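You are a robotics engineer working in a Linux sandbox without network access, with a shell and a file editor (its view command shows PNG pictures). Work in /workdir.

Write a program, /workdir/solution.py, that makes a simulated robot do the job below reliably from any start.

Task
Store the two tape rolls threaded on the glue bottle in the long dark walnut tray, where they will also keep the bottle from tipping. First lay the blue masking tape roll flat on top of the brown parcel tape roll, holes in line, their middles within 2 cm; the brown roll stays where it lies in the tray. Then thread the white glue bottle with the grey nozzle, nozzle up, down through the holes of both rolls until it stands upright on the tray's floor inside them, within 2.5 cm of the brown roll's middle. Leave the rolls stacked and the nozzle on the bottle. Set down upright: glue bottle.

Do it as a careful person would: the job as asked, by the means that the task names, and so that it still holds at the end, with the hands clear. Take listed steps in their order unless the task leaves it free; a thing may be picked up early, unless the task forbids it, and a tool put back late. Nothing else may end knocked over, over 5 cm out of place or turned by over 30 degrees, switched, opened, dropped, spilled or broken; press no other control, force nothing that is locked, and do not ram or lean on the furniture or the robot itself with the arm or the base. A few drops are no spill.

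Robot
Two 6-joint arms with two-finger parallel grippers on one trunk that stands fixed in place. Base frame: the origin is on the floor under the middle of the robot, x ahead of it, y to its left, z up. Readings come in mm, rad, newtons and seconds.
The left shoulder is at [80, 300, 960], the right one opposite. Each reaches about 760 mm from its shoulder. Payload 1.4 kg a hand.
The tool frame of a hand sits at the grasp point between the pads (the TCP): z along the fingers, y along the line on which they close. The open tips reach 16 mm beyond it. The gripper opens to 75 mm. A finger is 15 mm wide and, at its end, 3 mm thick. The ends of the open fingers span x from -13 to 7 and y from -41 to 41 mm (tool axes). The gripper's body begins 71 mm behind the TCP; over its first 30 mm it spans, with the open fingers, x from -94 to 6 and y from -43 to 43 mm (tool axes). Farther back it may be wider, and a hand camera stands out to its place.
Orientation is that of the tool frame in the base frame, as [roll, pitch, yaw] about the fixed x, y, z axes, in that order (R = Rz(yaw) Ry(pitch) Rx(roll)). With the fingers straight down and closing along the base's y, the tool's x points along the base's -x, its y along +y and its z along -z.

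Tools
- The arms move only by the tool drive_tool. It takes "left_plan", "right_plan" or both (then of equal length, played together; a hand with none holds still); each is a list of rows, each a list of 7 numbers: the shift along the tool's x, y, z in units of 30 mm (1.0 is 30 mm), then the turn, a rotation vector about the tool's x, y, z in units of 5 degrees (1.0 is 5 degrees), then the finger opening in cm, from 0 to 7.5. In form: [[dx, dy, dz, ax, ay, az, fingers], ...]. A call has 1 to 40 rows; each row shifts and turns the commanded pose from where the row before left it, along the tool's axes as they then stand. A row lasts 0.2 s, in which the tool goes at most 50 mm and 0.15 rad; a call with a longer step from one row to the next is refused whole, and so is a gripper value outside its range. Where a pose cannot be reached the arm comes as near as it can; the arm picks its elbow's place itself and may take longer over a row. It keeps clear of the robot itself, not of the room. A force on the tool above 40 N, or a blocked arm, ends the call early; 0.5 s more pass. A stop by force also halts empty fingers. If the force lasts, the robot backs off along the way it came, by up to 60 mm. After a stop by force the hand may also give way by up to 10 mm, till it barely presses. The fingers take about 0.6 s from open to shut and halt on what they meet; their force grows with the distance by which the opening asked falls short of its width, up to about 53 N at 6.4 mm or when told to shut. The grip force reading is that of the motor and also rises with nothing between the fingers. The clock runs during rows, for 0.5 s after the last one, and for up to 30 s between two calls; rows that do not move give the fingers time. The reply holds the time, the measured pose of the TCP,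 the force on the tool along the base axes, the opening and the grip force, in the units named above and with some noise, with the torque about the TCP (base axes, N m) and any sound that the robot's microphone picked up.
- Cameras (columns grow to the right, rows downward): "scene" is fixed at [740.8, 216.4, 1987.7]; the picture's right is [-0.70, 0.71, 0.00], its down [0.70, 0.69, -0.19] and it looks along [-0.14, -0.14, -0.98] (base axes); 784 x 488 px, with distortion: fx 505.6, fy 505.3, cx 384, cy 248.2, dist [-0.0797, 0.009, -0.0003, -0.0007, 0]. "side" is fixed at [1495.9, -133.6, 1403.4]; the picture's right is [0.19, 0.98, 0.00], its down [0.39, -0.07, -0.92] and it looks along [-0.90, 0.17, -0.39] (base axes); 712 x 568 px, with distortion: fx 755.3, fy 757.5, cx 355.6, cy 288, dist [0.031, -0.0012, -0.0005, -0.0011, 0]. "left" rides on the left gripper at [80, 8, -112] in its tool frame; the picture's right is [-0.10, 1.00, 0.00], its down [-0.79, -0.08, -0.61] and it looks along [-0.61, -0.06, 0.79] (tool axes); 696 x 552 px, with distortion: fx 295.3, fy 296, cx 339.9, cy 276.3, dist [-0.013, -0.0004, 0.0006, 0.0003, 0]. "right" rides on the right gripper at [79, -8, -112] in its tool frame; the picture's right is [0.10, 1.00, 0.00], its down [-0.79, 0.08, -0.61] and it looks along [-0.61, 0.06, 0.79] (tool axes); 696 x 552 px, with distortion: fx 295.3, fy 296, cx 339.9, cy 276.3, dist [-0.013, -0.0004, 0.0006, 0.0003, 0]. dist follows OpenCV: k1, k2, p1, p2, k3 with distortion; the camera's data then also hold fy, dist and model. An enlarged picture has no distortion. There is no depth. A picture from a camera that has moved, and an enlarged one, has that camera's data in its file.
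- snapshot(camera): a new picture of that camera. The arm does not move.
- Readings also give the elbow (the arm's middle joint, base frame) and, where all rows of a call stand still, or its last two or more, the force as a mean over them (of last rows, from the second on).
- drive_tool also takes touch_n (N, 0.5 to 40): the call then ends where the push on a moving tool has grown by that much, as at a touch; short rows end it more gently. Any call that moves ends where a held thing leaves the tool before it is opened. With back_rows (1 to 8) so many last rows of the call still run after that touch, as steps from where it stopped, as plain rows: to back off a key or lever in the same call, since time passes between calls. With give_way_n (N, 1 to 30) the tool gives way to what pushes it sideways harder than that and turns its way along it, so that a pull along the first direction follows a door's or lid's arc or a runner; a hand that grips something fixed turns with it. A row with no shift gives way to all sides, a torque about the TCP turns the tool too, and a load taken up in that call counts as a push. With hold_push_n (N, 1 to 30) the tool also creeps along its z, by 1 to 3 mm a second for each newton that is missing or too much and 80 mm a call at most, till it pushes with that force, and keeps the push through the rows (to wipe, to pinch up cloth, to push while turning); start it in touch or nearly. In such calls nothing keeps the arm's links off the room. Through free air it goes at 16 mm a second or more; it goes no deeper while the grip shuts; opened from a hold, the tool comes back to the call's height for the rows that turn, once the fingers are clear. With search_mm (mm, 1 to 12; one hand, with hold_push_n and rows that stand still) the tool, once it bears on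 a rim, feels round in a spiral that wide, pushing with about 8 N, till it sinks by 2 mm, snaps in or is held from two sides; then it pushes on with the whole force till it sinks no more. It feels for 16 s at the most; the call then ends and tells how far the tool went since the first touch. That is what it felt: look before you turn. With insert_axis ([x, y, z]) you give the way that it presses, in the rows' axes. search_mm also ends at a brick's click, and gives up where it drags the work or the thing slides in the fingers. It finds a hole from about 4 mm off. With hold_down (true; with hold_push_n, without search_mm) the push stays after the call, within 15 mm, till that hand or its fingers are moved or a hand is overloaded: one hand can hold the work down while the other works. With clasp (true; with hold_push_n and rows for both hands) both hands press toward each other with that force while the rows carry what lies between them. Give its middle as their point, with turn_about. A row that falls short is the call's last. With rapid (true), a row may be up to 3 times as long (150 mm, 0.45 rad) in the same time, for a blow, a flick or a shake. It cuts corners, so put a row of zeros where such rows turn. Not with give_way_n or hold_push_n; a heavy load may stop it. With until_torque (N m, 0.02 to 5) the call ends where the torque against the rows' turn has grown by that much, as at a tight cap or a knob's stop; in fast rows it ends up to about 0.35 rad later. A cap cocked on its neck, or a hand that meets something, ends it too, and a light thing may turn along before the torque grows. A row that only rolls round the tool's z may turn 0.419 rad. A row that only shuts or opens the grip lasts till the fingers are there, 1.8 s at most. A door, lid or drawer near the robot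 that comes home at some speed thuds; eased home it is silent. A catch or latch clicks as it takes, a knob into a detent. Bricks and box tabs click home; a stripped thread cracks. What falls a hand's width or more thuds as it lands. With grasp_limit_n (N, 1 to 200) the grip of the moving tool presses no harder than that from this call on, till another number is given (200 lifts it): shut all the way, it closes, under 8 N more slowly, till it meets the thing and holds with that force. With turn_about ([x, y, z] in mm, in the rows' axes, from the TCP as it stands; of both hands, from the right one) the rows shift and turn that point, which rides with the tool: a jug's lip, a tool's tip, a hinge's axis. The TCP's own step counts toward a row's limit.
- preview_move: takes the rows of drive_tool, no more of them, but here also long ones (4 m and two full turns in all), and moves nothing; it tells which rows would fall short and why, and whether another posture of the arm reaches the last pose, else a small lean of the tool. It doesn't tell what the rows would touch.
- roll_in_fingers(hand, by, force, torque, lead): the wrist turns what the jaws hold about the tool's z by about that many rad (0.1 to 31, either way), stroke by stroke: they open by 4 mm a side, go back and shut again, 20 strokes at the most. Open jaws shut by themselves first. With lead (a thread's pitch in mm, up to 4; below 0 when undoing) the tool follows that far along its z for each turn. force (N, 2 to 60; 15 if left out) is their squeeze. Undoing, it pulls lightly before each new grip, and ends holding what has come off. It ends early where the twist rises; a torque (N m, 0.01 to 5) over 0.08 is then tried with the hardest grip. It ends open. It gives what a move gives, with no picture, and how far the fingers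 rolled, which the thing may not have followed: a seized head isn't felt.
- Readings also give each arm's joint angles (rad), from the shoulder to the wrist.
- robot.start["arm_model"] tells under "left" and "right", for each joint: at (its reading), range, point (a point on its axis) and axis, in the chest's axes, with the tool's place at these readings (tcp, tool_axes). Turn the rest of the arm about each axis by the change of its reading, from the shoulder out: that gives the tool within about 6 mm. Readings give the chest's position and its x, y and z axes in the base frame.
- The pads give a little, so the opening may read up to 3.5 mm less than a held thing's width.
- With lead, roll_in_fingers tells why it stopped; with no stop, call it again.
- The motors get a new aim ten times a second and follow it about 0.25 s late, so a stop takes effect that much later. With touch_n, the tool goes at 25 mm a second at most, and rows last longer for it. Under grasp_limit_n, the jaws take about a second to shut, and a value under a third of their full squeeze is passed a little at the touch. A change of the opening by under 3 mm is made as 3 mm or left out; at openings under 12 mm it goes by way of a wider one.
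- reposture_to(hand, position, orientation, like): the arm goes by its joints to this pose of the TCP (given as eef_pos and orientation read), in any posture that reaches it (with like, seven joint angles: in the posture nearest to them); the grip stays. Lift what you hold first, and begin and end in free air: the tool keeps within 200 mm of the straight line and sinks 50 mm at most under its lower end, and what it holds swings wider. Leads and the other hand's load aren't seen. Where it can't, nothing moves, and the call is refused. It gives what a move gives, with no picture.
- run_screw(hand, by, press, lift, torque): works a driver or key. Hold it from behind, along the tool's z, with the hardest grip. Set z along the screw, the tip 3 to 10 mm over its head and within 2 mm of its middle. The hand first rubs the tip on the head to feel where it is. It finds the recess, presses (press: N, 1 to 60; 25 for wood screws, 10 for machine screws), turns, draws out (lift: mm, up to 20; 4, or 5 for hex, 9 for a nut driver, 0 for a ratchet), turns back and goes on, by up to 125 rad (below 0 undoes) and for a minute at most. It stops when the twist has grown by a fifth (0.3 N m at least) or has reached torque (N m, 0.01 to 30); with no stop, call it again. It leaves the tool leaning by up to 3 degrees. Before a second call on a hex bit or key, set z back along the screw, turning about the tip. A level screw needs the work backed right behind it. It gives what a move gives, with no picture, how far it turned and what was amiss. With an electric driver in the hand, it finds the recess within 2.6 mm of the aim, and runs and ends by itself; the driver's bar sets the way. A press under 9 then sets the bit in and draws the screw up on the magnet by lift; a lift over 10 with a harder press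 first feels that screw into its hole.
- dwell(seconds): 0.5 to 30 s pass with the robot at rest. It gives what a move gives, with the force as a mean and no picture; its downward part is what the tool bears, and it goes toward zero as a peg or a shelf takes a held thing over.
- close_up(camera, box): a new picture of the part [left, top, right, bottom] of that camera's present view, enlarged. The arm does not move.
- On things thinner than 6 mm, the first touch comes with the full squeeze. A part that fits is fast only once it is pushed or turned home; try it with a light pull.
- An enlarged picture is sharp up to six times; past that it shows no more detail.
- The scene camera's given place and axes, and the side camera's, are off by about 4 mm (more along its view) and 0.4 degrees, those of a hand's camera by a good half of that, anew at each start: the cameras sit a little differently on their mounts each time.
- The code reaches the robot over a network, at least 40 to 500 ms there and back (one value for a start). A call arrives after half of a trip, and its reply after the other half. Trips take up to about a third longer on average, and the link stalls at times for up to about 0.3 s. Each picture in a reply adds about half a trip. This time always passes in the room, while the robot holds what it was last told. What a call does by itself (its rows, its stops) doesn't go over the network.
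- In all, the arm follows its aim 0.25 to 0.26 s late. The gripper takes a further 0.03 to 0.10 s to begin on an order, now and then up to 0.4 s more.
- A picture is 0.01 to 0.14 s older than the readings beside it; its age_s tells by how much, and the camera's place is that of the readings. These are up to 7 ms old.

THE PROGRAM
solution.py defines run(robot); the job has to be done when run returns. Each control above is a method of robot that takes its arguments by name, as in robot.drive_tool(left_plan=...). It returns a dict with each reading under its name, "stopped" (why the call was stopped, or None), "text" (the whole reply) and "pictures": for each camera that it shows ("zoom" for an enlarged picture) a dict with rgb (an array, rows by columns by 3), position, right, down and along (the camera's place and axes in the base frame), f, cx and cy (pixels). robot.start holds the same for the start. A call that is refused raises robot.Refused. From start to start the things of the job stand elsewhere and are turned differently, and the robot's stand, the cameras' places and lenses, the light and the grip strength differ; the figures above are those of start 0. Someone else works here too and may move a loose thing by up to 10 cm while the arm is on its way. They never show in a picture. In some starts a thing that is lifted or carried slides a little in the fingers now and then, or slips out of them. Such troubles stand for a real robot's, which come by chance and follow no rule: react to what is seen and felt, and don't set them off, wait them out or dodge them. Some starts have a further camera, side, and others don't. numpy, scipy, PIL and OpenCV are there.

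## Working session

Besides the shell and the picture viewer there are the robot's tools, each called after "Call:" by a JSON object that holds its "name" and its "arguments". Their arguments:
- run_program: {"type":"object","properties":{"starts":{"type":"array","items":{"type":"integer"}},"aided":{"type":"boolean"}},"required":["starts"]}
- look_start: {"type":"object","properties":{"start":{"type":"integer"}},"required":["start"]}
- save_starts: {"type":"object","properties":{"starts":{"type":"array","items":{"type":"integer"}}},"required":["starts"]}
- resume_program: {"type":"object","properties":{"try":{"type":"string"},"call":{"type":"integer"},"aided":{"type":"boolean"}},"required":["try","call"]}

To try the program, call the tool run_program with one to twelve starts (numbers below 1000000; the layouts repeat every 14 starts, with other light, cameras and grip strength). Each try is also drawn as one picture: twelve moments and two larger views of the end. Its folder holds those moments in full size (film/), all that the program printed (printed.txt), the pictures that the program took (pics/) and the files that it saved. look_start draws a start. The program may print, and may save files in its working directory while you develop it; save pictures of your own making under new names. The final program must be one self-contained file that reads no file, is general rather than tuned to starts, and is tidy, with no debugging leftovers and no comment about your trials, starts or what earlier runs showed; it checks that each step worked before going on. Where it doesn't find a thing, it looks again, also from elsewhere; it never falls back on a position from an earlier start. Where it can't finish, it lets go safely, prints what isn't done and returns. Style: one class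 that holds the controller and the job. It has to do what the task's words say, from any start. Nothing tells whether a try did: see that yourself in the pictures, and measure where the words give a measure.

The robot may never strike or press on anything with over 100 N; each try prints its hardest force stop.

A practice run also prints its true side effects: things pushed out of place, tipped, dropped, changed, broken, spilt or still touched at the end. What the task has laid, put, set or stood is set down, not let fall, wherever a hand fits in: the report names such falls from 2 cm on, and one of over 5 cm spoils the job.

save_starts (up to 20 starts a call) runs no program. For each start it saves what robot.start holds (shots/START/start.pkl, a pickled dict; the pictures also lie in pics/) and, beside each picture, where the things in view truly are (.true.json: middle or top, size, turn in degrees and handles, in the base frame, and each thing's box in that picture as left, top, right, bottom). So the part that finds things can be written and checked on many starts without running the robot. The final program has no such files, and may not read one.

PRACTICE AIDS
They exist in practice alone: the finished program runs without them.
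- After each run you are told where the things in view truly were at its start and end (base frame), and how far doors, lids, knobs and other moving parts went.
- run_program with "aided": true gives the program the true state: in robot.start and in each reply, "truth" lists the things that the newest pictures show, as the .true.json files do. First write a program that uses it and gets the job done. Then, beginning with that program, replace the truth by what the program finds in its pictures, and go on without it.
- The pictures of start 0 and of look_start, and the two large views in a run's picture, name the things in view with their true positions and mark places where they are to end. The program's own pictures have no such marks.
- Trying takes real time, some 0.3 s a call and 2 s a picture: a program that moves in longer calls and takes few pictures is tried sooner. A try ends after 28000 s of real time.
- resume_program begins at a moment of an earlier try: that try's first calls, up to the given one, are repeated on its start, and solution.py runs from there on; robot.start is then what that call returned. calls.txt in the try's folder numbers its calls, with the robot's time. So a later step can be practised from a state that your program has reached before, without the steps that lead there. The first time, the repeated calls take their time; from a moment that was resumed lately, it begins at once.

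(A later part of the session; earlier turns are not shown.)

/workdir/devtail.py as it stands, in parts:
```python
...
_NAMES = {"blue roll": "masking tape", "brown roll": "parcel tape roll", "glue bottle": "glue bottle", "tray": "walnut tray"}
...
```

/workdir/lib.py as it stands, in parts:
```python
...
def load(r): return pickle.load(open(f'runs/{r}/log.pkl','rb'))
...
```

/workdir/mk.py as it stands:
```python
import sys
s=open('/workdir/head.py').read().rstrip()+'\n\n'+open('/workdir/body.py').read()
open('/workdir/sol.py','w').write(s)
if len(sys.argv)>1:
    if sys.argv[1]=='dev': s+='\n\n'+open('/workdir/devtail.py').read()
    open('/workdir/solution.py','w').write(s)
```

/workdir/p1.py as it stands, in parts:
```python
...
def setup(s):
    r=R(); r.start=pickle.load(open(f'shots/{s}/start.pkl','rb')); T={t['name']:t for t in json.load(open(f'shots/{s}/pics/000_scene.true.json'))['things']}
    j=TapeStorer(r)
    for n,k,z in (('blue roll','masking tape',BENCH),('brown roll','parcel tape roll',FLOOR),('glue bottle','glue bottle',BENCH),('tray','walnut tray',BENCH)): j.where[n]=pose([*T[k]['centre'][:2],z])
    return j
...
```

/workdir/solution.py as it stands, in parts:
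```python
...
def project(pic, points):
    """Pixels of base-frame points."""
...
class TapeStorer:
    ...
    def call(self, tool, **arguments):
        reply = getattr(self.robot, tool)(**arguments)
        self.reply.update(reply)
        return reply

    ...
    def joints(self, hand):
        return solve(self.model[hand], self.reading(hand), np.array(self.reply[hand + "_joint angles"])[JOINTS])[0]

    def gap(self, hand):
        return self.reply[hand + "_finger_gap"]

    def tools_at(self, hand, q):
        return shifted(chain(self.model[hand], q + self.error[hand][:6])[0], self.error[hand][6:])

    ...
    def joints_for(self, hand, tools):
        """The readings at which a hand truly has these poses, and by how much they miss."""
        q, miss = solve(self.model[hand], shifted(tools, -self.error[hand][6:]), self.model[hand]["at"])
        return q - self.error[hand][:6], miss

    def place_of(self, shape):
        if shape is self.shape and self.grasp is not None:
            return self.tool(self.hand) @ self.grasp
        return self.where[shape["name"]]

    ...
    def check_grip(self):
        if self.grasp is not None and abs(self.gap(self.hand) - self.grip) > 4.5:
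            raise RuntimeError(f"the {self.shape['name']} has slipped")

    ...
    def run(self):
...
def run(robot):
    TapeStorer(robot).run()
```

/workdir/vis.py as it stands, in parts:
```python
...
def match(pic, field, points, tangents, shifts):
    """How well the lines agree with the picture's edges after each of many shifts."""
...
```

Call:
{"name": "run_program", "arguments": {"starts": [20,21,22,23,24,25,26,27,28,29,30,31]}}

```text
start 20: the program ran to its end; ended at 113 s after 82 calls; force stops 0; side effects: none; picture: runs/014_start20/film.png
truly, at the start (base frame, mm): masking tape middle [574.0, 257.0, 872.0], turned 2.0 degrees; parcel tape roll middle [658.0, 32.0, 890.0], turned 0.0 degrees; glue bottle middle [699.0, -131.0, 934.0], turned 133.0 degrees; walnut tray middle [758.0, 32.0, 909.0], turned 0.0 degrees; fibreboard offcut middle [561.0, -300.0, 884.0], turned 66.0 degrees; thin lath middle [564.0, -422.0, 866.0], turned 5.0 degrees; short plank middle [602.0, -238.0, 871.0], turned 0.0 degrees; spruce slat middle [602.0, -470.0, 865.0], turned 13.0 degrees; stained rail middle [652.0, -378.0, 871.0], turned 0.0 degrees; inner runner rail middle [645.0, -420.0, 892.0], slid to 0.0 (shut 0.0, open 140.0); drawer runner middle [646.0, -420.0, 891.0], turned -21.0 degrees; tapered strip middle [608.0, -530.0, 869.0], turned 6.0 degrees; squat block middle [735.0, -450.0, 873.0], turned 90.0 degrees; glue nozzle cap middle [699.0, -131.0, 1016.0], turned 133.0 degrees; pine block middle [810.0, -473.0, 883.0], turned 0.0 degrees
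truly, at the end (base frame, mm): masking tape middle [659.0, 34.0, 926.0], turned -59.0 degrees; parcel tape roll middle [658.0, 32.0, 890.0], turned 0.0 degrees; glue bottle middle [662.0, 30.0, 940.0], turned 172.0 degrees; walnut tray middle [758.0, 32.0, 908.0], turned 0.0 degrees; fibreboard offcut middle [561.0, -300.0, 884.0], turned 66.0 degrees; thin lath middle [564.0, -422.0, 866.0], turned 5.0 degrees; short plank middle [602.0, -238.0, 871.0], turned 0.0 degrees; spruce slat middle [602.0, -470.0, 865.0], turned 13.0 degrees; stained rail middle [652.0, -378.0, 871.0], turned 0.0 degrees; inner runner rail middle [645.0, -420.0, 892.0], slid to 0.0 (shut 0.0, open 140.0); drawer runner middle [646.0, -420.0, 891.0], turned -21.0 degrees; tapered strip middle [608.0, -530.0, 869.0], turned 6.0 degrees; glue nozzle cap middle [662.0, 30.0, 1022.0], turned 172.0 degrees
truly, parts that move: inner runner rail slides from 0 (shut) to 140 (open) mm: 0 at the start, 0 to 0 on the way, 0 at the end
Done: laying the blue roll on the brown one.
Done: standing the glue bottle inside both rolls.

start 21: the program ran to its end; ended at 178 s after 143 calls; force stops 0; side effects: none; picture: runs/014_start21/film.png
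truly, at the start (base frame, mm): masking tape middle [548.0, 234.0, 872.0], turned 3.0 degrees; parcel tape roll middle [658.0, 32.0, 890.0], turned 0.0 degrees; glue bottle middle [805.0, -238.0, 934.0], turned -79.0 degrees; walnut tray middle [758.0, 32.0, 909.0], turned 0.0 degrees; fibreboard offcut middle [561.0, -300.0, 884.0], turned 66.0 degrees; thin lath middle [564.0, -422.0, 866.0], turned 5.0 degrees; short plank middle [602.0, -238.0, 871.0], turned 0.0 degrees; stained rail middle [652.0, -378.0, 871.0], turned 0.0 degrees; spruce slat middle [602.0, -470.0, 865.0], turned 13.0 degrees; inner runner rail middle [645.0, -420.0, 892.0], slid to 0.0 (shut 0.0, open 140.0); drawer runner middle [646.0, -420.0, 891.0], turned -21.0 degrees; tapered strip middle [608.0, -530.0, 869.0], turned 6.0 degrees; squat block middle [735.0, -450.0, 873.0], turned 90.0 degrees; glue nozzle cap middle [805.0, -238.0, 1016.0], turned -79.0 degrees; pine block middle [810.0, -473.0, 883.0], turned 0.0 degrees
truly, at the end (base frame, mm): masking tape middle [655.0, 32.0, 926.0], turned -22.0 degrees; parcel tape roll middle [658.0, 32.0, 890.0], turned 0.0 degrees; glue bottle middle [660.0, 31.0, 940.0], turned -13.0 degrees; walnut tray middle [758.0, 32.0, 908.0], turned 0.0 degrees; fibreboard offcut middle [561.0, -300.0, 884.0], turned 66.0 degrees; thin lath middle [564.0, -422.0, 866.0], turned 5.0 degrees; short plank middle [602.0, -238.0, 871.0], turned 0.0 degrees; spruce slat middle [602.0, -470.0, 865.0], turned 13.0 degrees; stained rail middle [652.0, -378.0, 871.0], turned 0.0 degrees; inner runner rail middle [645.0, -420.0, 892.0], slid to 0.0 (shut 0.0, open 140.0); drawer runner middle [646.0, -420.0, 891.0], turned -21.0 degrees; tapered strip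 middle [608.0, -530.0, 869.0], turned 6.0 degrees; glue nozzle cap middle [660.0, 31.0, 1022.0], turned -13.0 degrees
truly, parts that move: inner runner rail slides from 0 (shut) to 140 (open) mm: 0 at the start, 0 to 0 on the way, 0 at the end
Backing out: the glue bottle has slipped.
Backing out: stopped in row 8 (right hand): the held thing left the tool; the commanded pose is now the measured one.
Done: laying the blue roll on the brown one.
Done: standing the glue bottle inside both rolls.

start 22: the program ran to its end; ended at 118 s after 95 calls; force stops 0; side effects: none; picture: runs/014_start22/film.png
truly, at the start (base frame, mm): masking tape middle [600.0, 306.0, 872.0], turned -5.0 degrees; parcel tape roll middle [658.0, 32.0, 890.0], turned 0.0 degrees; glue bottle middle [600.0, -134.0, 934.0], turned 5.0 degrees; walnut tray middle [758.0, 32.0, 909.0], turned 0.0 degrees; fibreboard offcut middle [561.0, -300.0, 884.0], turned 66.0 degrees; thin lath middle [564.0, -422.0, 866.0], turned 5.0 degrees; short plank middle [602.0, -238.0, 871.0], turned 0.0 degrees; spruce slat middle [602.0, -470.0, 865.0], turned 13.0 degrees; stained rail middle [652.0, -378.0, 871.0], turned 0.0 degrees; glue nozzle cap middle [600.0, -134.0, 1016.0], turned 5.0 degrees; tapered strip middle [608.0, -530.0, 869.0], turned 6.0 degrees; pine block middle [810.0, -473.0, 883.0], turned 0.0 degrees
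truly, at the end (base frame, mm): masking tape middle [658.0, 30.0, 926.0], turned -77.0 degrees; parcel tape roll middle [658.0, 31.0, 890.0], turned 0.0 degrees; glue bottle middle [658.0, 28.0, 940.0], turned 35.0 degrees; walnut tray middle [758.0, 32.0, 908.0], turned 0.0 degrees; fibreboard offcut middle [561.0, -300.0, 884.0], turned 66.0 degrees; thin lath middle [564.0, -422.0, 866.0], turned 5.0 degrees; short plank middle [602.0, -238.0, 871.0], turned 0.0 degrees; spruce slat middle [602.0, -470.0, 865.0], turned 13.0 degrees; stained rail middle [652.0, -378.0, 871.0], turned 0.0 degrees; drawer runner middle [646.0, -420.0, 891.0], turned -21.0 degrees; tapered strip middle [608.0, -530.0, 869.0], turned 6.0 degrees; glue nozzle cap middle [658.0, 28.0, 1022.0], turned 35.0 degrees; squat block middle [735.0, -450.0, 873.0], turned 90.0 degrees
Done: laying the blue roll on the brown one.
Done: standing the glue bottle inside both rolls.

start 23: the program ran to its end; ended at 202 s after 137 calls; force stops 0; side effects: none; picture: runs/014_start23/film.png
truly, at the start (base frame, mm): masking tape middle [568.0, 278.0, 872.0], turned -104.0 degrees; parcel tape roll middle [658.0, 32.0, 890.0], turned 0.0 degrees; glue bottle middle [614.0, -128.0, 934.0], turned -107.0 degrees; walnut tray middle [758.0, 32.0, 909.0], turned 0.0 degrees; fibreboard offcut middle [561.0, -300.0, 884.0], turned 66.0 degrees; thin lath middle [564.0, -422.0, 866.0], turned 5.0 degrees; short plank middle [602.0, -238.0, 871.0], turned 0.0 degrees; spruce slat middle [602.0, -470.0, 865.0], turned 13.0 degrees; stained rail middle [652.0, -378.0, 871.0], turned 0.0 degrees; inner runner rail middle [645.0, -420.0, 892.0], slid to 0.0 (shut 0.0, open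 140.0); drawer runner middle [646.0, -420.0, 891.0], turned -21.0 degrees; glue nozzle cap middle [614.0, -128.0, 1016.0], turned -107.0 degrees; tapered strip middle [608.0, -530.0, 869.0], turned 6.0 degrees; squat block middle [735.0, -450.0, 873.0], turned 90.0 degrees
truly, at the end (base frame, mm): masking tape middle [659.0, 34.0, 926.0], turned 173.0 degrees; parcel tape roll middle [658.0, 32.0, 890.0], turned 0.0 degrees; glue bottle middle [661.0, 32.0, 940.0], turned -69.0 degrees; walnut tray middle [758.0, 32.0, 908.0], turned 0.0 degrees; fibreboard offcut middle [561.0, -300.0, 884.0], turned 66.0 degrees; thin lath middle [564.0, -422.0, 866.0], turned 5.0 degrees; short plank middle [602.0, -238.0, 871.0], turned 0.0 degrees; spruce slat middle [602.0, -470.0, 865.0], turned 13.0 degrees; stained rail middle [652.0, -378.0, 871.0], turned 0.0 degrees; inner runner rail middle [645.0, -420.0, 892.0], slid to 0.0 (shut 0.0, open 140.0); drawer runner middle [646.0, -420.0, 891.0], turned -21.0 degrees; tapered strip middle [608.0, -530.0, 869.0], turned 6.0 degrees; glue nozzle cap middle [661.0, 32.0, 1022.0], turned -69.0 degrees
truly, parts that move: inner runner rail slides from 0 (shut) to 140 (open) mm: 0 at the start, 0 to 0 on the way, 0 at the end
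Backing out: stopped in row 5 (left hand): the held thing left the tool; the commanded pose is now the measured one.
Backing out: stopped in row 6 (left hand): the held thing left the tool; the commanded pose is now the measured one.
Done: laying the blue roll on the brown one.
Done: standing the glue bottle inside both rolls.

start 24: the program ran to its end; ended at 149 s after 93 calls; force stops 0; side effects: none; picture: runs/014_start24/film.png
truly, at the start (base frame, mm): masking tape middle [593.0, 278.0, 872.0], turned -171.0 degrees; parcel tape roll middle [658.0, 82.0, 890.0], turned 0.0 degrees; glue bottle middle [655.0, -86.0, 934.0], turned -80.0 degrees; walnut tray middle [758.0, 82.0, 909.0], turned 0.0 degrees; thin lath middle [564.0, -372.0, 866.0], turned 5.0 degrees; fibreboard offcut middle [561.0, -250.0, 884.0], turned 66.0 degrees; short plank middle [602.0, -188.0, 871.0], turned 0.0 degrees; spruce slat middle [602.0, -420.0, 865.0], turned 13.0 degrees; stained rail middle [652.0, -328.0, 871.0], turned 0.0 degrees; inner runner rail middle [645.0, -370.0, 892.0], slid to 0.0 (shut 0.0, open 140.0); drawer runner middle [646.0, -370.0, 891.0], turned -21.0 degrees; tapered strip middle [608.0, -480.0, 869.0], turned 6.0 degrees; glue nozzle cap middle [655.0, -86.0, 1016.0], turned -80.0 degrees; clipped box side middle [763.0, -528.0, 902.0], turned -3.0 degrees
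truly, at the end (base frame, mm): masking tape middle [655.0, 84.0, 926.0], turned -155.0 degrees; parcel tape roll middle [658.0, 82.0, 890.0], turned 0.0 degrees; glue bottle middle [658.0, 84.0, 940.0], turned -135.0 degrees; walnut tray middle [758.0, 82.0, 908.0], turned 0.0 degrees; thin lath middle [564.0, -372.0, 866.0], turned 5.0 degrees; fibreboard offcut middle [561.0, -250.0, 884.0], turned 66.0 degrees; short plank middle [602.0, -188.0, 871.0], turned 0.0 degrees; spruce slat middle [602.0, -420.0, 865.0], turned 13.0 degrees; stained rail middle [652.0, -328.0, 871.0], turned 0.0 degrees; inner runner rail middle [645.0, -370.0, 892.0], slid to 0.0 (shut 0.0, open 140.0); drawer runner middle [646.0, -370.0, 891.0], turned -21.0 degrees; tapered strip middle [608.0, -480.0, 869.0], turned 6.0 degrees; squat block middle [735.0, -400.0, 873.0], turned 90.0 degrees; glue nozzle cap middle [658.0, 84.0, 1022.0], turned -135.0 degrees; clipped box side middle [763.0, -528.0, 902.0], turned -3.0 degrees
truly, parts that move: inner runner rail slides from 0 (shut) to 140 (open) mm: 0 at the start, 0 to 0 on the way, 0 at the end
Done: laying the blue roll on the brown one.
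Done: standing the glue bottle inside both rolls.

start 25: the program ran to its end; ended at 143 s after 114 calls; force stops 0; side effects: none; picture: runs/014_start25/film.png
truly, at the start (base frame, mm): masking tape middle [579.0, 264.0, 872.0], turned 150.0 degrees; parcel tape roll middle [658.0, 32.0, 890.0], turned 0.0 degrees; glue bottle middle [690.0, -137.0, 934.0], turned 70.0 degrees; walnut tray middle [758.0, 32.0, 909.0], turned 0.0 degrees; fibreboard offcut middle [561.0, -300.0, 884.0], turned 66.0 degrees; thin lath middle [564.0, -422.0, 866.0], turned 5.0 degrees; short plank middle [602.0, -238.0, 871.0], turned 0.0 degrees; stained rail middle [652.0, -378.0, 871.0], turned 0.0 degrees; spruce slat middle [602.0, -470.0, 865.0], turned 13.0 degrees; inner runner rail middle [645.0, -420.0, 892.0], slid to 0.0 (shut 0.0, open 140.0); drawer runner middle [646.0, -420.0, 891.0], turned -21.0 degrees; tapered strip middle [608.0, -530.0, 869.0], turned 6.0 degrees; glue nozzle cap middle [690.0, -137.0, 1016.0], turned 70.0 degrees; squat block middle [735.0, -450.0, 873.0], turned 90.0 degrees; pine block middle [810.0, -473.0, 883.0], turned 0.0 degrees
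truly, at the end (base frame, mm): masking tape middle [659.0, 33.0, 926.0], turned 95.0 degrees; parcel tape roll middle [658.0, 32.0, 890.0], turned 0.0 degrees; glue bottle middle [659.0, 35.0, 940.0], turned 113.0 degrees; walnut tray middle [758.0, 32.0, 908.0], turned 0.0 degrees; fibreboard offcut middle [561.0, -300.0, 884.0], turned 66.0 degrees; thin lath middle [564.0, -422.0, 866.0], turned 5.0 degrees; short plank middle [602.0, -238.0, 871.0], turned 0.0 degrees; spruce slat middle [602.0, -470.0, 865.0], turned 13.0 degrees; stained rail middle [652.0, -378.0, 871.0], turned 0.0 degrees; inner runner rail middle [645.0, -420.0, 892.0], slid to 0.0 (shut 0.0, open 140.0); drawer runner middle [646.0, -420.0, 891.0], turned -21.0 degrees; tapered strip middle [608.0, -530.0, 869.0], turned 6.0 degrees; glue nozzle cap middle [659.0, 35.0, 1022.0], turned 113.0 degrees; squat block middle [735.0, -450.0, 873.0], turned 90.0 degrees
truly, parts that move: inner runner rail slides from 0 (shut) to 140 (open) mm: 0 at the start, 0 to 0 on the way, 0 at the end
Backing out: stopped in row 7 (right hand): the held thing left the tool; the commanded pose is now the measured one.
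Done: laying the blue roll on the brown one.
Done: standing the glue bottle inside both rolls.

start 26: the program ran to its end; ended at 122 s after 91 calls; force stops 0; side effects: none; picture: runs/014_start26/film.png
truly, at the start (base frame, mm): masking tape middle [602.0, 298.0, 872.0], turned -77.0 degrees; parcel tape roll middle [658.0, 82.0, 890.0], turned 0.0 degrees; glue bottle middle [625.0, -65.0, 934.0], turned -73.0 degrees; walnut tray middle [758.0, 82.0, 909.0], turned 0.0 degrees; thin lath middle [564.0, -372.0, 866.0], turned 5.0 degrees; fibreboard offcut middle [561.0, -250.0, 884.0], turned 66.0 degrees; short plank middle [602.0, -188.0, 871.0], turned 0.0 degrees; spruce slat middle [602.0, -420.0, 865.0], turned 13.0 degrees; stained rail middle [652.0, -328.0, 871.0], turned 0.0 degrees; inner runner rail middle [645.0, -370.0, 892.0], slid to 0.0 (shut 0.0, open 140.0); drawer runner middle [646.0, -370.0, 891.0], turned -21.0 degrees; tapered strip middle [608.0, -480.0, 869.0], turned 6.0 degrees; glue nozzle cap middle [625.0, -65.0, 1016.0], turned -73.0 degrees; clipped box side middle [763.0, -528.0, 902.0], turned -3.0 degrees
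truly, at the end (base frame, mm): masking tape middle [667.0, 83.0, 926.0], turned -132.0 degrees; parcel tape roll middle [658.0, 82.0, 890.0], turned 0.0 degrees; glue bottle middle [665.0, 80.0, 940.0], turned -69.0 degrees; walnut tray middle [758.0, 82.0, 908.0], turned 0.0 degrees; thin lath middle [564.0, -372.0, 866.0], turned 5.0 degrees; fibreboard offcut middle [561.0, -250.0, 884.0], turned 66.0 degrees; short plank middle [602.0, -188.0, 871.0], turned 0.0 degrees; spruce slat middle [602.0, -420.0, 865.0], turned 13.0 degrees; stained rail middle [652.0, -328.0, 871.0], turned 0.0 degrees; inner runner rail middle [645.0, -370.0, 892.0], slid to 0.0 (shut 0.0, open 140.0); drawer runner middle [646.0, -370.0, 891.0], turned -21.0 degrees; tapered strip middle [608.0, -480.0, 869.0], turned 6.0 degrees; glue nozzle cap middle [665.0, 80.0, 1022.0], turned -69.0 degrees; pine block middle [810.0, -423.0, 883.0], turned 0.0 degrees; clipped box side middle [763.0, -528.0, 902.0], turned -3.0 degrees
truly, parts that move: inner runner rail slides from 0 (shut) to 140 (open) mm: 0 at the start, 0 to 0 on the way, 0 at the end
Done: laying the blue roll on the brown one.
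Done: standing the glue bottle inside both rolls.

start 27: the program ran to its end; ended at 164 s after 95 calls; force stops 0; side effects: none; picture: runs/014_start27/film.png
truly, at the start (base frame, mm): masking tape middle [532.0, 277.0, 872.0], turned -56.0 degrees; parcel tape roll middle [658.0, 32.0, 890.0], turned 0.0 degrees; glue bottle middle [655.0, -118.0, 934.0], turned -73.0 degrees; walnut tray middle [758.0, 32.0, 909.0], turned 0.0 degrees; fibreboard offcut middle [561.0, -300.0, 884.0], turned 66.0 degrees; thin lath middle [564.0, -422.0, 866.0], turned 5.0 degrees; short plank middle [602.0, -238.0, 871.0], turned 0.0 degrees; stained rail middle [652.0, -378.0, 871.0], turned 0.0 degrees; spruce slat middle [602.0, -470.0, 865.0], turned 13.0 degrees; inner runner rail middle [645.0, -420.0, 892.0], slid to 0.0 (shut 0.0, open 140.0); drawer runner middle [646.0, -420.0, 891.0], turned -21.0 degrees; tapered strip middle [608.0, -530.0, 869.0], turned 6.0 degrees; glue nozzle cap middle [655.0, -118.0, 1016.0], turned -73.0 degrees; squat block middle [735.0, -450.0, 873.0], turned 90.0 degrees; pine block middle [810.0, -473.0, 883.0], turned 0.0 degrees
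truly, at the end (base frame, mm): masking tape middle [657.0, 35.0, 926.0], turned -105.0 degrees; parcel tape roll middle [658.0, 32.0, 890.0], turned 0.0 degrees; glue bottle middle [662.0, 30.0, 940.0], turned -61.0 degrees; walnut tray middle [758.0, 32.0, 908.0], turned 0.0 degrees; fibreboard offcut middle [561.0, -300.0, 884.0], turned 66.0 degrees; thin lath middle [564.0, -422.0, 866.0], turned 5.0 degrees; short plank middle [602.0, -238.0, 871.0], turned 0.0 degrees; spruce slat middle [602.0, -470.0, 865.0], turned 13.0 degrees; stained rail middle [652.0, -378.0, 871.0], turned 0.0 degrees; inner runner rail middle [645.0, -420.0, 892.0], slid to 0.0 (shut 0.0, open 140.0); drawer runner middle [646.0, -420.0, 891.0], turned -21.0 degrees; tapered strip middle [608.0, -530.0, 869.0], turned 6.0 degrees; glue nozzle cap middle [662.0, 30.0, 1022.0], turned -61.0 degrees
truly, parts that move: inner runner rail slides from 0 (shut) to 140 (open) mm: 0 at the start, 0 to 0 on the way, 0 at the end
Done: laying the blue roll on the brown one.
Done: standing the glue bottle inside both rolls.

start 28: the program ran to its end; ended at 105 s after 82 calls; force stops 0; side effects: none; picture: runs/014_start28/film.png
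truly, at the start (base frame, mm): masking tape middle [540.0, 316.0, 872.0], turned 53.0 degrees; parcel tape roll middle [658.0, 82.0, 890.0], turned 0.0 degrees; glue bottle middle [623.0, -67.0, 934.0], turned 106.0 degrees; walnut tray middle [758.0, 82.0, 909.0], turned 0.0 degrees; thin lath middle [564.0, -372.0, 866.0], turned 5.0 degrees; fibreboard offcut middle [561.0, -250.0, 884.0], turned 66.0 degrees; short plank middle [602.0, -188.0, 871.0], turned 0.0 degrees; spruce slat middle [602.0, -420.0, 865.0], turned 13.0 degrees; inner runner rail middle [645.0, -370.0, 892.0], slid to 0.0 (shut 0.0, open 140.0); stained rail middle [652.0, -328.0, 871.0], turned 0.0 degrees; drawer runner middle [646.0, -370.0, 891.0], turned -21.0 degrees; tapered strip middle [608.0, -480.0, 869.0], turned 6.0 degrees; glue nozzle cap middle [623.0, -67.0, 1016.0], turned 106.0 degrees; clipped box side middle [763.0, -528.0, 902.0], turned -3.0 degrees
truly, at the end (base frame, mm): masking tape middle [657.0, 82.0, 926.0], turned 1.0 degrees; parcel tape roll middle [658.0, 82.0, 890.0], turned 0.0 degrees; glue bottle middle [661.0, 82.0, 940.0], turned 47.0 degrees; walnut tray middle [758.0, 82.0, 908.0], turned 0.0 degrees; thin lath middle [564.0, -372.0, 866.0], turned 5.0 degrees; fibreboard offcut middle [561.0, -250.0, 884.0], turned 66.0 degrees; short plank middle [602.0, -188.0, 871.0], turned 0.0 degrees; spruce slat middle [602.0, -420.0, 865.0], turned 13.0 degrees; inner runner rail middle [645.0, -370.0, 892.0], slid to 0.0 (shut 0.0, open 140.0); stained rail middle [652.0, -328.0, 871.0], turned 0.0 degrees; drawer runner middle [646.0, -370.0, 891.0], turned -21.0 degrees; tapered strip middle [608.0, -480.0, 869.0], turned 6.0 degrees; squat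 block middle [735.0, -400.0, 873.0], turned 90.0 degrees; glue nozzle cap middle [661.0, 82.0, 1022.0], turned 47.0 degrees; clipped box side middle [763.0, -528.0, 902.0], turned -3.0 degrees
truly, parts that move: inner runner rail slides from 0 (shut) to 140 (open) mm: 0 at the start, 0 to 0 on the way, 0 at the end
Done: laying the blue roll on the brown one.
Done: standing the glue bottle inside both rolls.

start 29: the program ran to its end; ended at 155 s after 93 calls; force stops 0; side effects: none; picture: runs/014_start29/film.png
truly, at the start (base frame, mm): masking tape middle [556.0, 258.0, 872.0], turned 83.0 degrees; parcel tape roll middle [658.0, 32.0, 890.0], turned 0.0 degrees; glue bottle middle [642.0, -124.0, 934.0], turned 17.0 degrees; walnut tray middle [758.0, 32.0, 909.0], turned 0.0 degrees; fibreboard offcut middle [561.0, -300.0, 884.0], turned 66.0 degrees; thin lath middle [564.0, -422.0, 866.0], turned 5.0 degrees; short plank middle [602.0, -238.0, 871.0], turned 0.0 degrees; spruce slat middle [602.0, -470.0, 865.0], turned 13.0 degrees; stained rail middle [652.0, -378.0, 871.0], turned 0.0 degrees; inner runner rail middle [645.0, -420.0, 892.0], slid to 0.0 (shut 0.0, open 140.0); drawer runner middle [646.0, -420.0, 891.0], turned -21.0 degrees; glue nozzle cap middle [642.0, -124.0, 1016.0], turned 17.0 degrees; tapered strip middle [608.0, -530.0, 869.0], turned 6.0 degrees; squat block middle [735.0, -450.0, 873.0], turned 90.0 degrees; pine block middle [810.0, -473.0, 883.0], turned 0.0 degrees
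truly, at the end (base frame, mm): masking tape middle [660.0, 34.0, 926.0], turned 21.0 degrees; parcel tape roll middle [658.0, 32.0, 890.0], turned 0.0 degrees; glue bottle middle [663.0, 31.0, 940.0], turned 54.0 degrees; walnut tray middle [758.0, 32.0, 908.0], turned 0.0 degrees; fibreboard offcut middle [561.0, -300.0, 884.0], turned 66.0 degrees; thin lath middle [564.0, -422.0, 866.0], turned 5.0 degrees; short plank middle [602.0, -238.0, 871.0], turned 0.0 degrees; spruce slat middle [602.0, -470.0, 865.0], turned 13.0 degrees; stained rail middle [652.0, -378.0, 871.0], turned 0.0 degrees; inner runner rail middle [645.0, -420.0, 892.0], slid to 0.0 (shut 0.0, open 140.0); drawer runner middle [646.0, -420.0, 891.0], turned -21.0 degrees; tapered strip middle [608.0, -530.0, 869.0], turned 6.0 degrees; glue nozzle cap middle [663.0, 31.0, 1022.0], turned 54.0 degrees
truly, parts that move: inner runner rail slides from 0 (shut) to 140 (open) mm: 0 at the start, 0 to 0 on the way, 0 at the end
Done: laying the blue roll on the brown one.
Done: standing the glue bottle inside both rolls.

start 30: the program ran to its end; ended at 112 s after 86 calls; force stops 0; side effects: none; picture: runs/014_start30/film.png
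truly, at the start (base frame, mm): masking tape middle [605.0, 236.0, 872.0], turned 158.0 degrees; parcel tape roll middle [658.0, 32.0, 890.0], turned 0.0 degrees; glue bottle middle [619.0, -113.0, 934.0], turned -167.0 degrees; walnut tray middle [758.0, 32.0, 909.0], turned 0.0 degrees; fibreboard offcut middle [561.0, -300.0, 884.0], turned 66.0 degrees; thin lath middle [564.0, -422.0, 866.0], turned 5.0 degrees; short plank middle [602.0, -238.0, 871.0], turned 0.0 degrees; spruce slat middle [602.0, -470.0, 865.0], turned 13.0 degrees; stained rail middle [652.0, -378.0, 871.0], turned 0.0 degrees; inner runner rail middle [645.0, -420.0, 892.0], slid to 0.0 (shut 0.0, open 140.0); drawer runner middle [646.0, -420.0, 891.0], turned -21.0 degrees; glue nozzle cap middle [619.0, -113.0, 1016.0], turned -167.0 degrees; tapered strip middle [608.0, -530.0, 869.0], turned 6.0 degrees; squat block middle [735.0, -450.0, 873.0], turned 90.0 degrees; pine block middle [810.0, -473.0, 883.0], turned 0.0 degrees
truly, at the end (base frame, mm): masking tape middle [658.0, 34.0, 926.0], turned 107.0 degrees; parcel tape roll middle [658.0, 32.0, 890.0], turned 0.0 degrees; glue bottle middle [658.0, 31.0, 940.0], turned -165.0 degrees; walnut tray middle [758.0, 32.0, 908.0], turned 0.0 degrees; fibreboard offcut middle [561.0, -300.0, 884.0], turned 66.0 degrees; thin lath middle [564.0, -422.0, 866.0], turned 5.0 degrees; short plank middle [602.0, -238.0, 871.0], turned 0.0 degrees; spruce slat middle [602.0, -470.0, 865.0], turned 13.0 degrees; stained rail middle [652.0, -378.0, 871.0], turned 0.0 degrees; inner runner rail middle [645.0, -420.0, 892.0], slid to 0.0 (shut 0.0, open 140.0); drawer runner middle [646.0, -420.0, 891.0], turned -21.0 degrees; tapered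 strip middle [608.0, -530.0, 869.0], turned 6.0 degrees; glue nozzle cap middle [658.0, 31.0, 1022.0], turned -165.0 degrees
truly, parts that move: inner runner rail slides from 0 (shut) to 140 (open) mm: 0 at the start, 0 to 0 on the way, 0 at the end
Done: laying the blue roll on the brown one.
Done: standing the glue bottle inside both rolls.

start 31: the program ran to its end; ended at 143 s after 87 calls; force stops 0; side effects: none; picture: runs/014_start31/film.png
truly, at the start (base frame, mm): masking tape middle [536.0, 264.0, 872.0], turned -53.0 degrees; parcel tape roll middle [658.0, 32.0, 890.0], turned 0.0 degrees; glue bottle middle [678.0, -131.0, 934.0], turned -98.0 degrees; walnut tray middle [758.0, 32.0, 909.0], turned 0.0 degrees; fibreboard offcut middle [561.0, -300.0, 884.0], turned 66.0 degrees; thin lath middle [564.0, -422.0, 866.0], turned 5.0 degrees; short plank middle [602.0, -238.0, 871.0], turned 0.0 degrees; spruce slat middle [602.0, -470.0, 865.0], turned 13.0 degrees; stained rail middle [652.0, -378.0, 871.0], turned 0.0 degrees; inner runner rail middle [645.0, -420.0, 892.0], slid to 0.0 (shut 0.0, open 140.0); drawer runner middle [646.0, -420.0, 891.0], turned -21.0 degrees; tapered strip middle [608.0, -530.0, 869.0], turned 6.0 degrees; glue nozzle cap middle [678.0, -131.0, 1016.0], turned -98.0 degrees
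truly, at the end (base frame, mm): masking tape middle [658.0, 35.0, 926.0], turned -119.0 degrees; parcel tape roll middle [658.0, 32.0, 890.0], turned 0.0 degrees; glue bottle middle [660.0, 35.0, 940.0], turned -58.0 degrees; walnut tray middle [758.0, 32.0, 908.0], turned 0.0 degrees; fibreboard offcut middle [561.0, -300.0, 884.0], turned 66.0 degrees; thin lath middle [564.0, -422.0, 866.0], turned 5.0 degrees; short plank middle [602.0, -238.0, 871.0], turned 0.0 degrees; spruce slat middle [602.0, -470.0, 865.0], turned 13.0 degrees; inner runner rail middle [645.0, -420.0, 892.0], slid to 0.0 (shut 0.0, open 140.0); stained rail middle [652.0, -378.0, 871.0], turned 0.0 degrees; drawer runner middle [646.0, -420.0, 891.0], turned -21.0 degrees; tapered strip middle [608.0, -530.0, 869.0], turned 6.0 degrees; glue nozzle cap middle [660.0, 35.0, 1022.0], turned -58.0 degrees; squat block middle [735.0, -450.0, 873.0], turned 90.0 degrees
truly, parts that move: inner runner rail slides from 0 (shut) to 140 (open) mm: 0 at the start, 0 to 0 on the way, 0 at the end
Done: laying the blue roll on the brown one.
Done: standing the glue bottle inside both rolls.
```

```bash
cd /workdir && cp solution.py final_v2.py
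```

```text
(no output)
```

View /workdir/runs/014_start21/film.png

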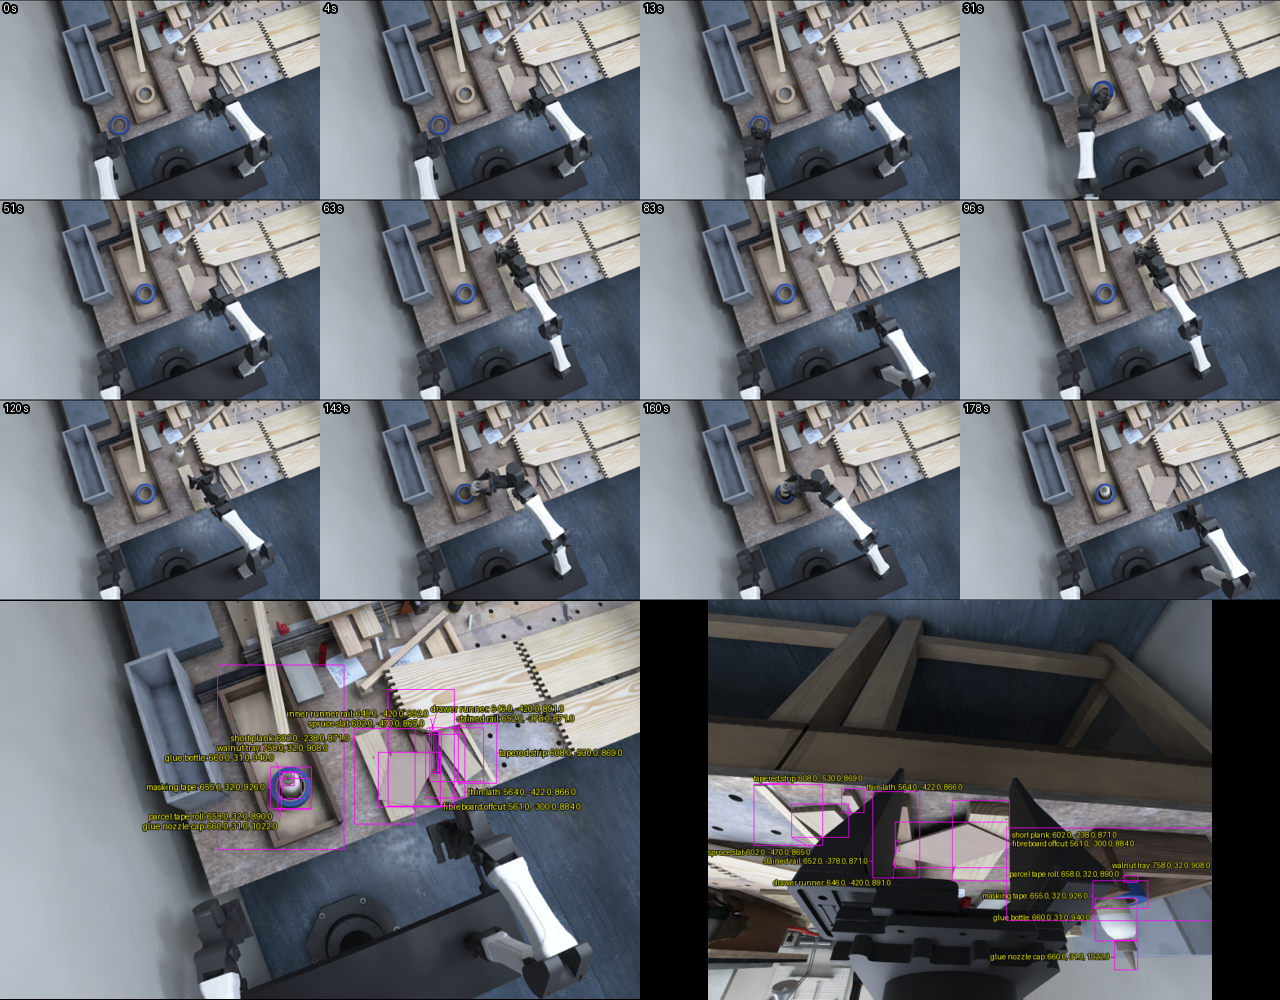

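```bash
cd /workdir && cat > gs.py <<'EOF'
import sys,re,glob
for d in sorted(sum((glob.glob(f'runs/{r}_start*') for r in sys.argv[1:]),[])):
    out=[]
    for l in open(d+'/out.txt'):
        if l.startswith('pick'): out.append('\n   '+l.split("'")[1][:4]+':')
        m=re.match(r'\s+grasp (\w+) gap (\S+) tilt (\S+) r (\S+) h (\S+)',l)
        if m: out.append(f"{'' if m[1]=='True' else '?'}{float(m[2]):.0f}/{m[3]}/{m[5]}")
        if '!!' in l: out.append('STOP')
    print(d[5:],' '.join(out))
EOF
python3 gs.py 012 013
```

```text
012_start0 
   blue: 19/44/20 19/44/20 15/30/31 15/30/31 
   blue: ?20/60/20 20/59/20 20/59/20 20/59/20 
   glue: 53/56/105 53/56/105 53/54/105 53/54/105 53/54/105
012_start1 
   blue: ?20/48/20 20/52/22 15/33/34 15/32/34 15/32/34 
   glue: 53/72/105 53/72/105 53/72/105 53/72/105 53/72/105
012_start2 
   blue: 19/46/22 19/46/21 ?19/46/21 ?19/46/21 
   glue: 52/72/106 52/72/106 52/72/105 52/73/106 52/72/106
012_start3 
   blue: 19/48/22 19/48/23 ?19/48/23 ?19/48/23 
   glue: 53/73/106 53/73/106 53/72/106 53/73/107 53/73/107
012_start4 
   blue: 
   blue: 19/44/17 STOP ?0/44/17 
   blue: 19/44/19 19/44/19 19/44/19 19/44/19 
   glue: 52/69/108 STOP 6/72/169 
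   glue: 52/56/107 52/56/107 52/56/107 52/56/107 52/56/107
012_start7 
   blue: 19/48/19 19/48/19 19/52/22 19/52/22 
   glue: 52/81/108 52/81/108 52/81/108 52/81/108 52/81/108
013_start11 
   blue: 20/48/20 19/48/20 19/47/20 19/47/21 
   glue: 52/72/104 52/72/104 52/72/104 52/72/104 52/72/104
013_start12 
   blue: 18/48/21 18/48/20 18/45/22 18/45/21 
   glue: 53/73/107 53/73/107 52/72/109 52/72/109 52/72/109
013_start13 
   blue: 20/47/20 20/47/20 19/45/20 19/42/22 
   glue: 53/72/105 STOP 9/76/165 
   glue: 52/72/105 52/72/105 52/72/105 52/72/106 52/72/105
013_start14 
   blue: 18/45/21 18/44/21 16/38/23 16/38/23 
   glue: 54/55/105 54/56/106 52/55/106 52/55/107 52/55/106
013_start15 
   blue: 19/48/21 19/48/21 19/48/21 19/48/22 
   glue: 53/73/106 53/73/106 53/74/106 53/74/106 53/74/106
013_start6 
   blue: 19/48/21 STOP ?0/48/21 
   blue: 19/49/20 19/49/20 19/49/20 19/49/25 
   glue: 53/72/105 STOP 8/76/166 
   glue: 52/73/107 52/73/107 52/73/107 52/73/108 52/73/107
013_start8 
   blue: 19/46/20 19/46/21 19/46/20 19/46/20 
   glue: 53/73/106 53/73/105 53/73/105 53/73/106 53/73/105
013_start9 
   blue: 18/48/20 15/48/35 15/48/35 15/47/35 
   glue: 52/73/105 STOP 9/78/169 
   glue: 53/76/106 STOP 7/81/171 
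   glue: 53/73/108 53/73/107 53/73/107 53/73/107 53/73/107
```

```bash
cd /workdir && cat > inject.py <<'EOF'
# ---- fault injection, development only: FAULTS[layout] = (kind, shape, step, nth move in that step, fraction)
_LAY = @LAY@
FAULTS = @FAULTS@
_Dev0 = Dev
class Dev(_Dev0):
    def __init__(s, robot):
        super().__init__(robot); c = s.truth['masking tape']['centre'][:2]
        k = int(np.argmin(np.linalg.norm(np.array(_LAY) - c, axis=1))); s.fault = FAULTS.get(k); s.step = None; s.count = 0
        print('Fault', s.fault)
    def carry(s, *a): s.step = 'carry'; r = super().carry(*a); s.step = None; return r
    def set_down(s, *a): s.step = 'set_down'; r = super().set_down(*a); s.step = None; return r
    def view(s, camera, around=None):
        p = super().view(camera, around); f = s.fault
        if f and f[0] == 'blind' and camera in f[2]:
            T = s.truth[_NAMES[f[1]]]; c = np.array(T['centre'])
            if np.linalg.norm(c[:2] - s.truth['parcel tape roll']['centre'][:2]) > 90 or f[1] == 'brown roll':
                uv = project(p, c); r = int(95 * p['f'] / np.linalg.norm(c - p['pose'][:3, 3]))
                for k in ('edges', 'tones', 'sharp', 'soft', 'hazy'): cv2.circle(p[k], (int(uv[0]), int(uv[1])), r, (0, 0, 0), -1)
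        return p
    def move(s, hand, tools, *a, **k):
        f = s.fault
        if f and f[0] in ('drop', 'raise') and s.grasp is not None and s.shape['name'] == f[1] and s.step == f[2]:
            s.count += 1
            if s.count == f[3]:
                s.fault = None
                q = [s.joints(hand), *s.joints_for(hand, np.array(tools))[0]]; P = s.tools_at(hand, np.array(q))[:, :3, 3]
                L = np.r_[0, np.cumsum(np.linalg.norm(np.diff(P, axis=0), axis=1) + 1e-6)]; x = f[4] * L[-1] * 0.999; i = np.searchsorted(L, x) - 1
                super().move(hand, [*tools[:i], s.tools_at(hand, q[i] + (q[i + 1] - q[i]) * (x - L[i]) / (L[i + 1] - L[i]))], *a[:1])
                print('Injected at', s.place_of(s.shape)[:3, 3].round())
                if f[0] == 'raise': raise RuntimeError('injected')
                s.call('drive_tool', **{hand + '_plan': [[0] * 6 + [(s.gap(hand) + 8) / 10]] * 2 + [[0] * 7] * 4})
                s.check_grip()
        return super().move(hand, tools, *a, **k)
EOF
cat > mkf.py <<'EOF'
import json,sys,subprocess
lay=[[t['centre'][:2] for t in json.load(open(f'shots/{s}/pics/000_scene.true.json'))['things'] if t['name']=='masking tape'][0] for s in range(14)]
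subprocess.run(['python3','mk.py','dev'])
F=sys.argv[1].replace('R,',"'blue roll',").replace('B,',"'glue bottle',").replace('N,',"'brown roll',")
open('solution.py','a').write('\n'+open('inject.py').read().replace('@LAY@',repr(lay)).replace('@FAULTS@',F))
EOF
python3 mkf.py "{0:('drop',R,'carry',1,0.45),1:('drop',R,'carry',1,0.55),2:('drop',R,'carry',1,0.65),3:('drop',R,'carry',1,0.75),4:('drop',R,'carry',1,0.85),5:('raise',R,'set_down',2,0.5),6:('raise',B,'set_down',4,0.5),8:('drop',B,'set_down',2,0.9)}"; python3 -c "import ast;ast.parse(open('/workdir/solution.py').read())"
```

```text
(no output)
```

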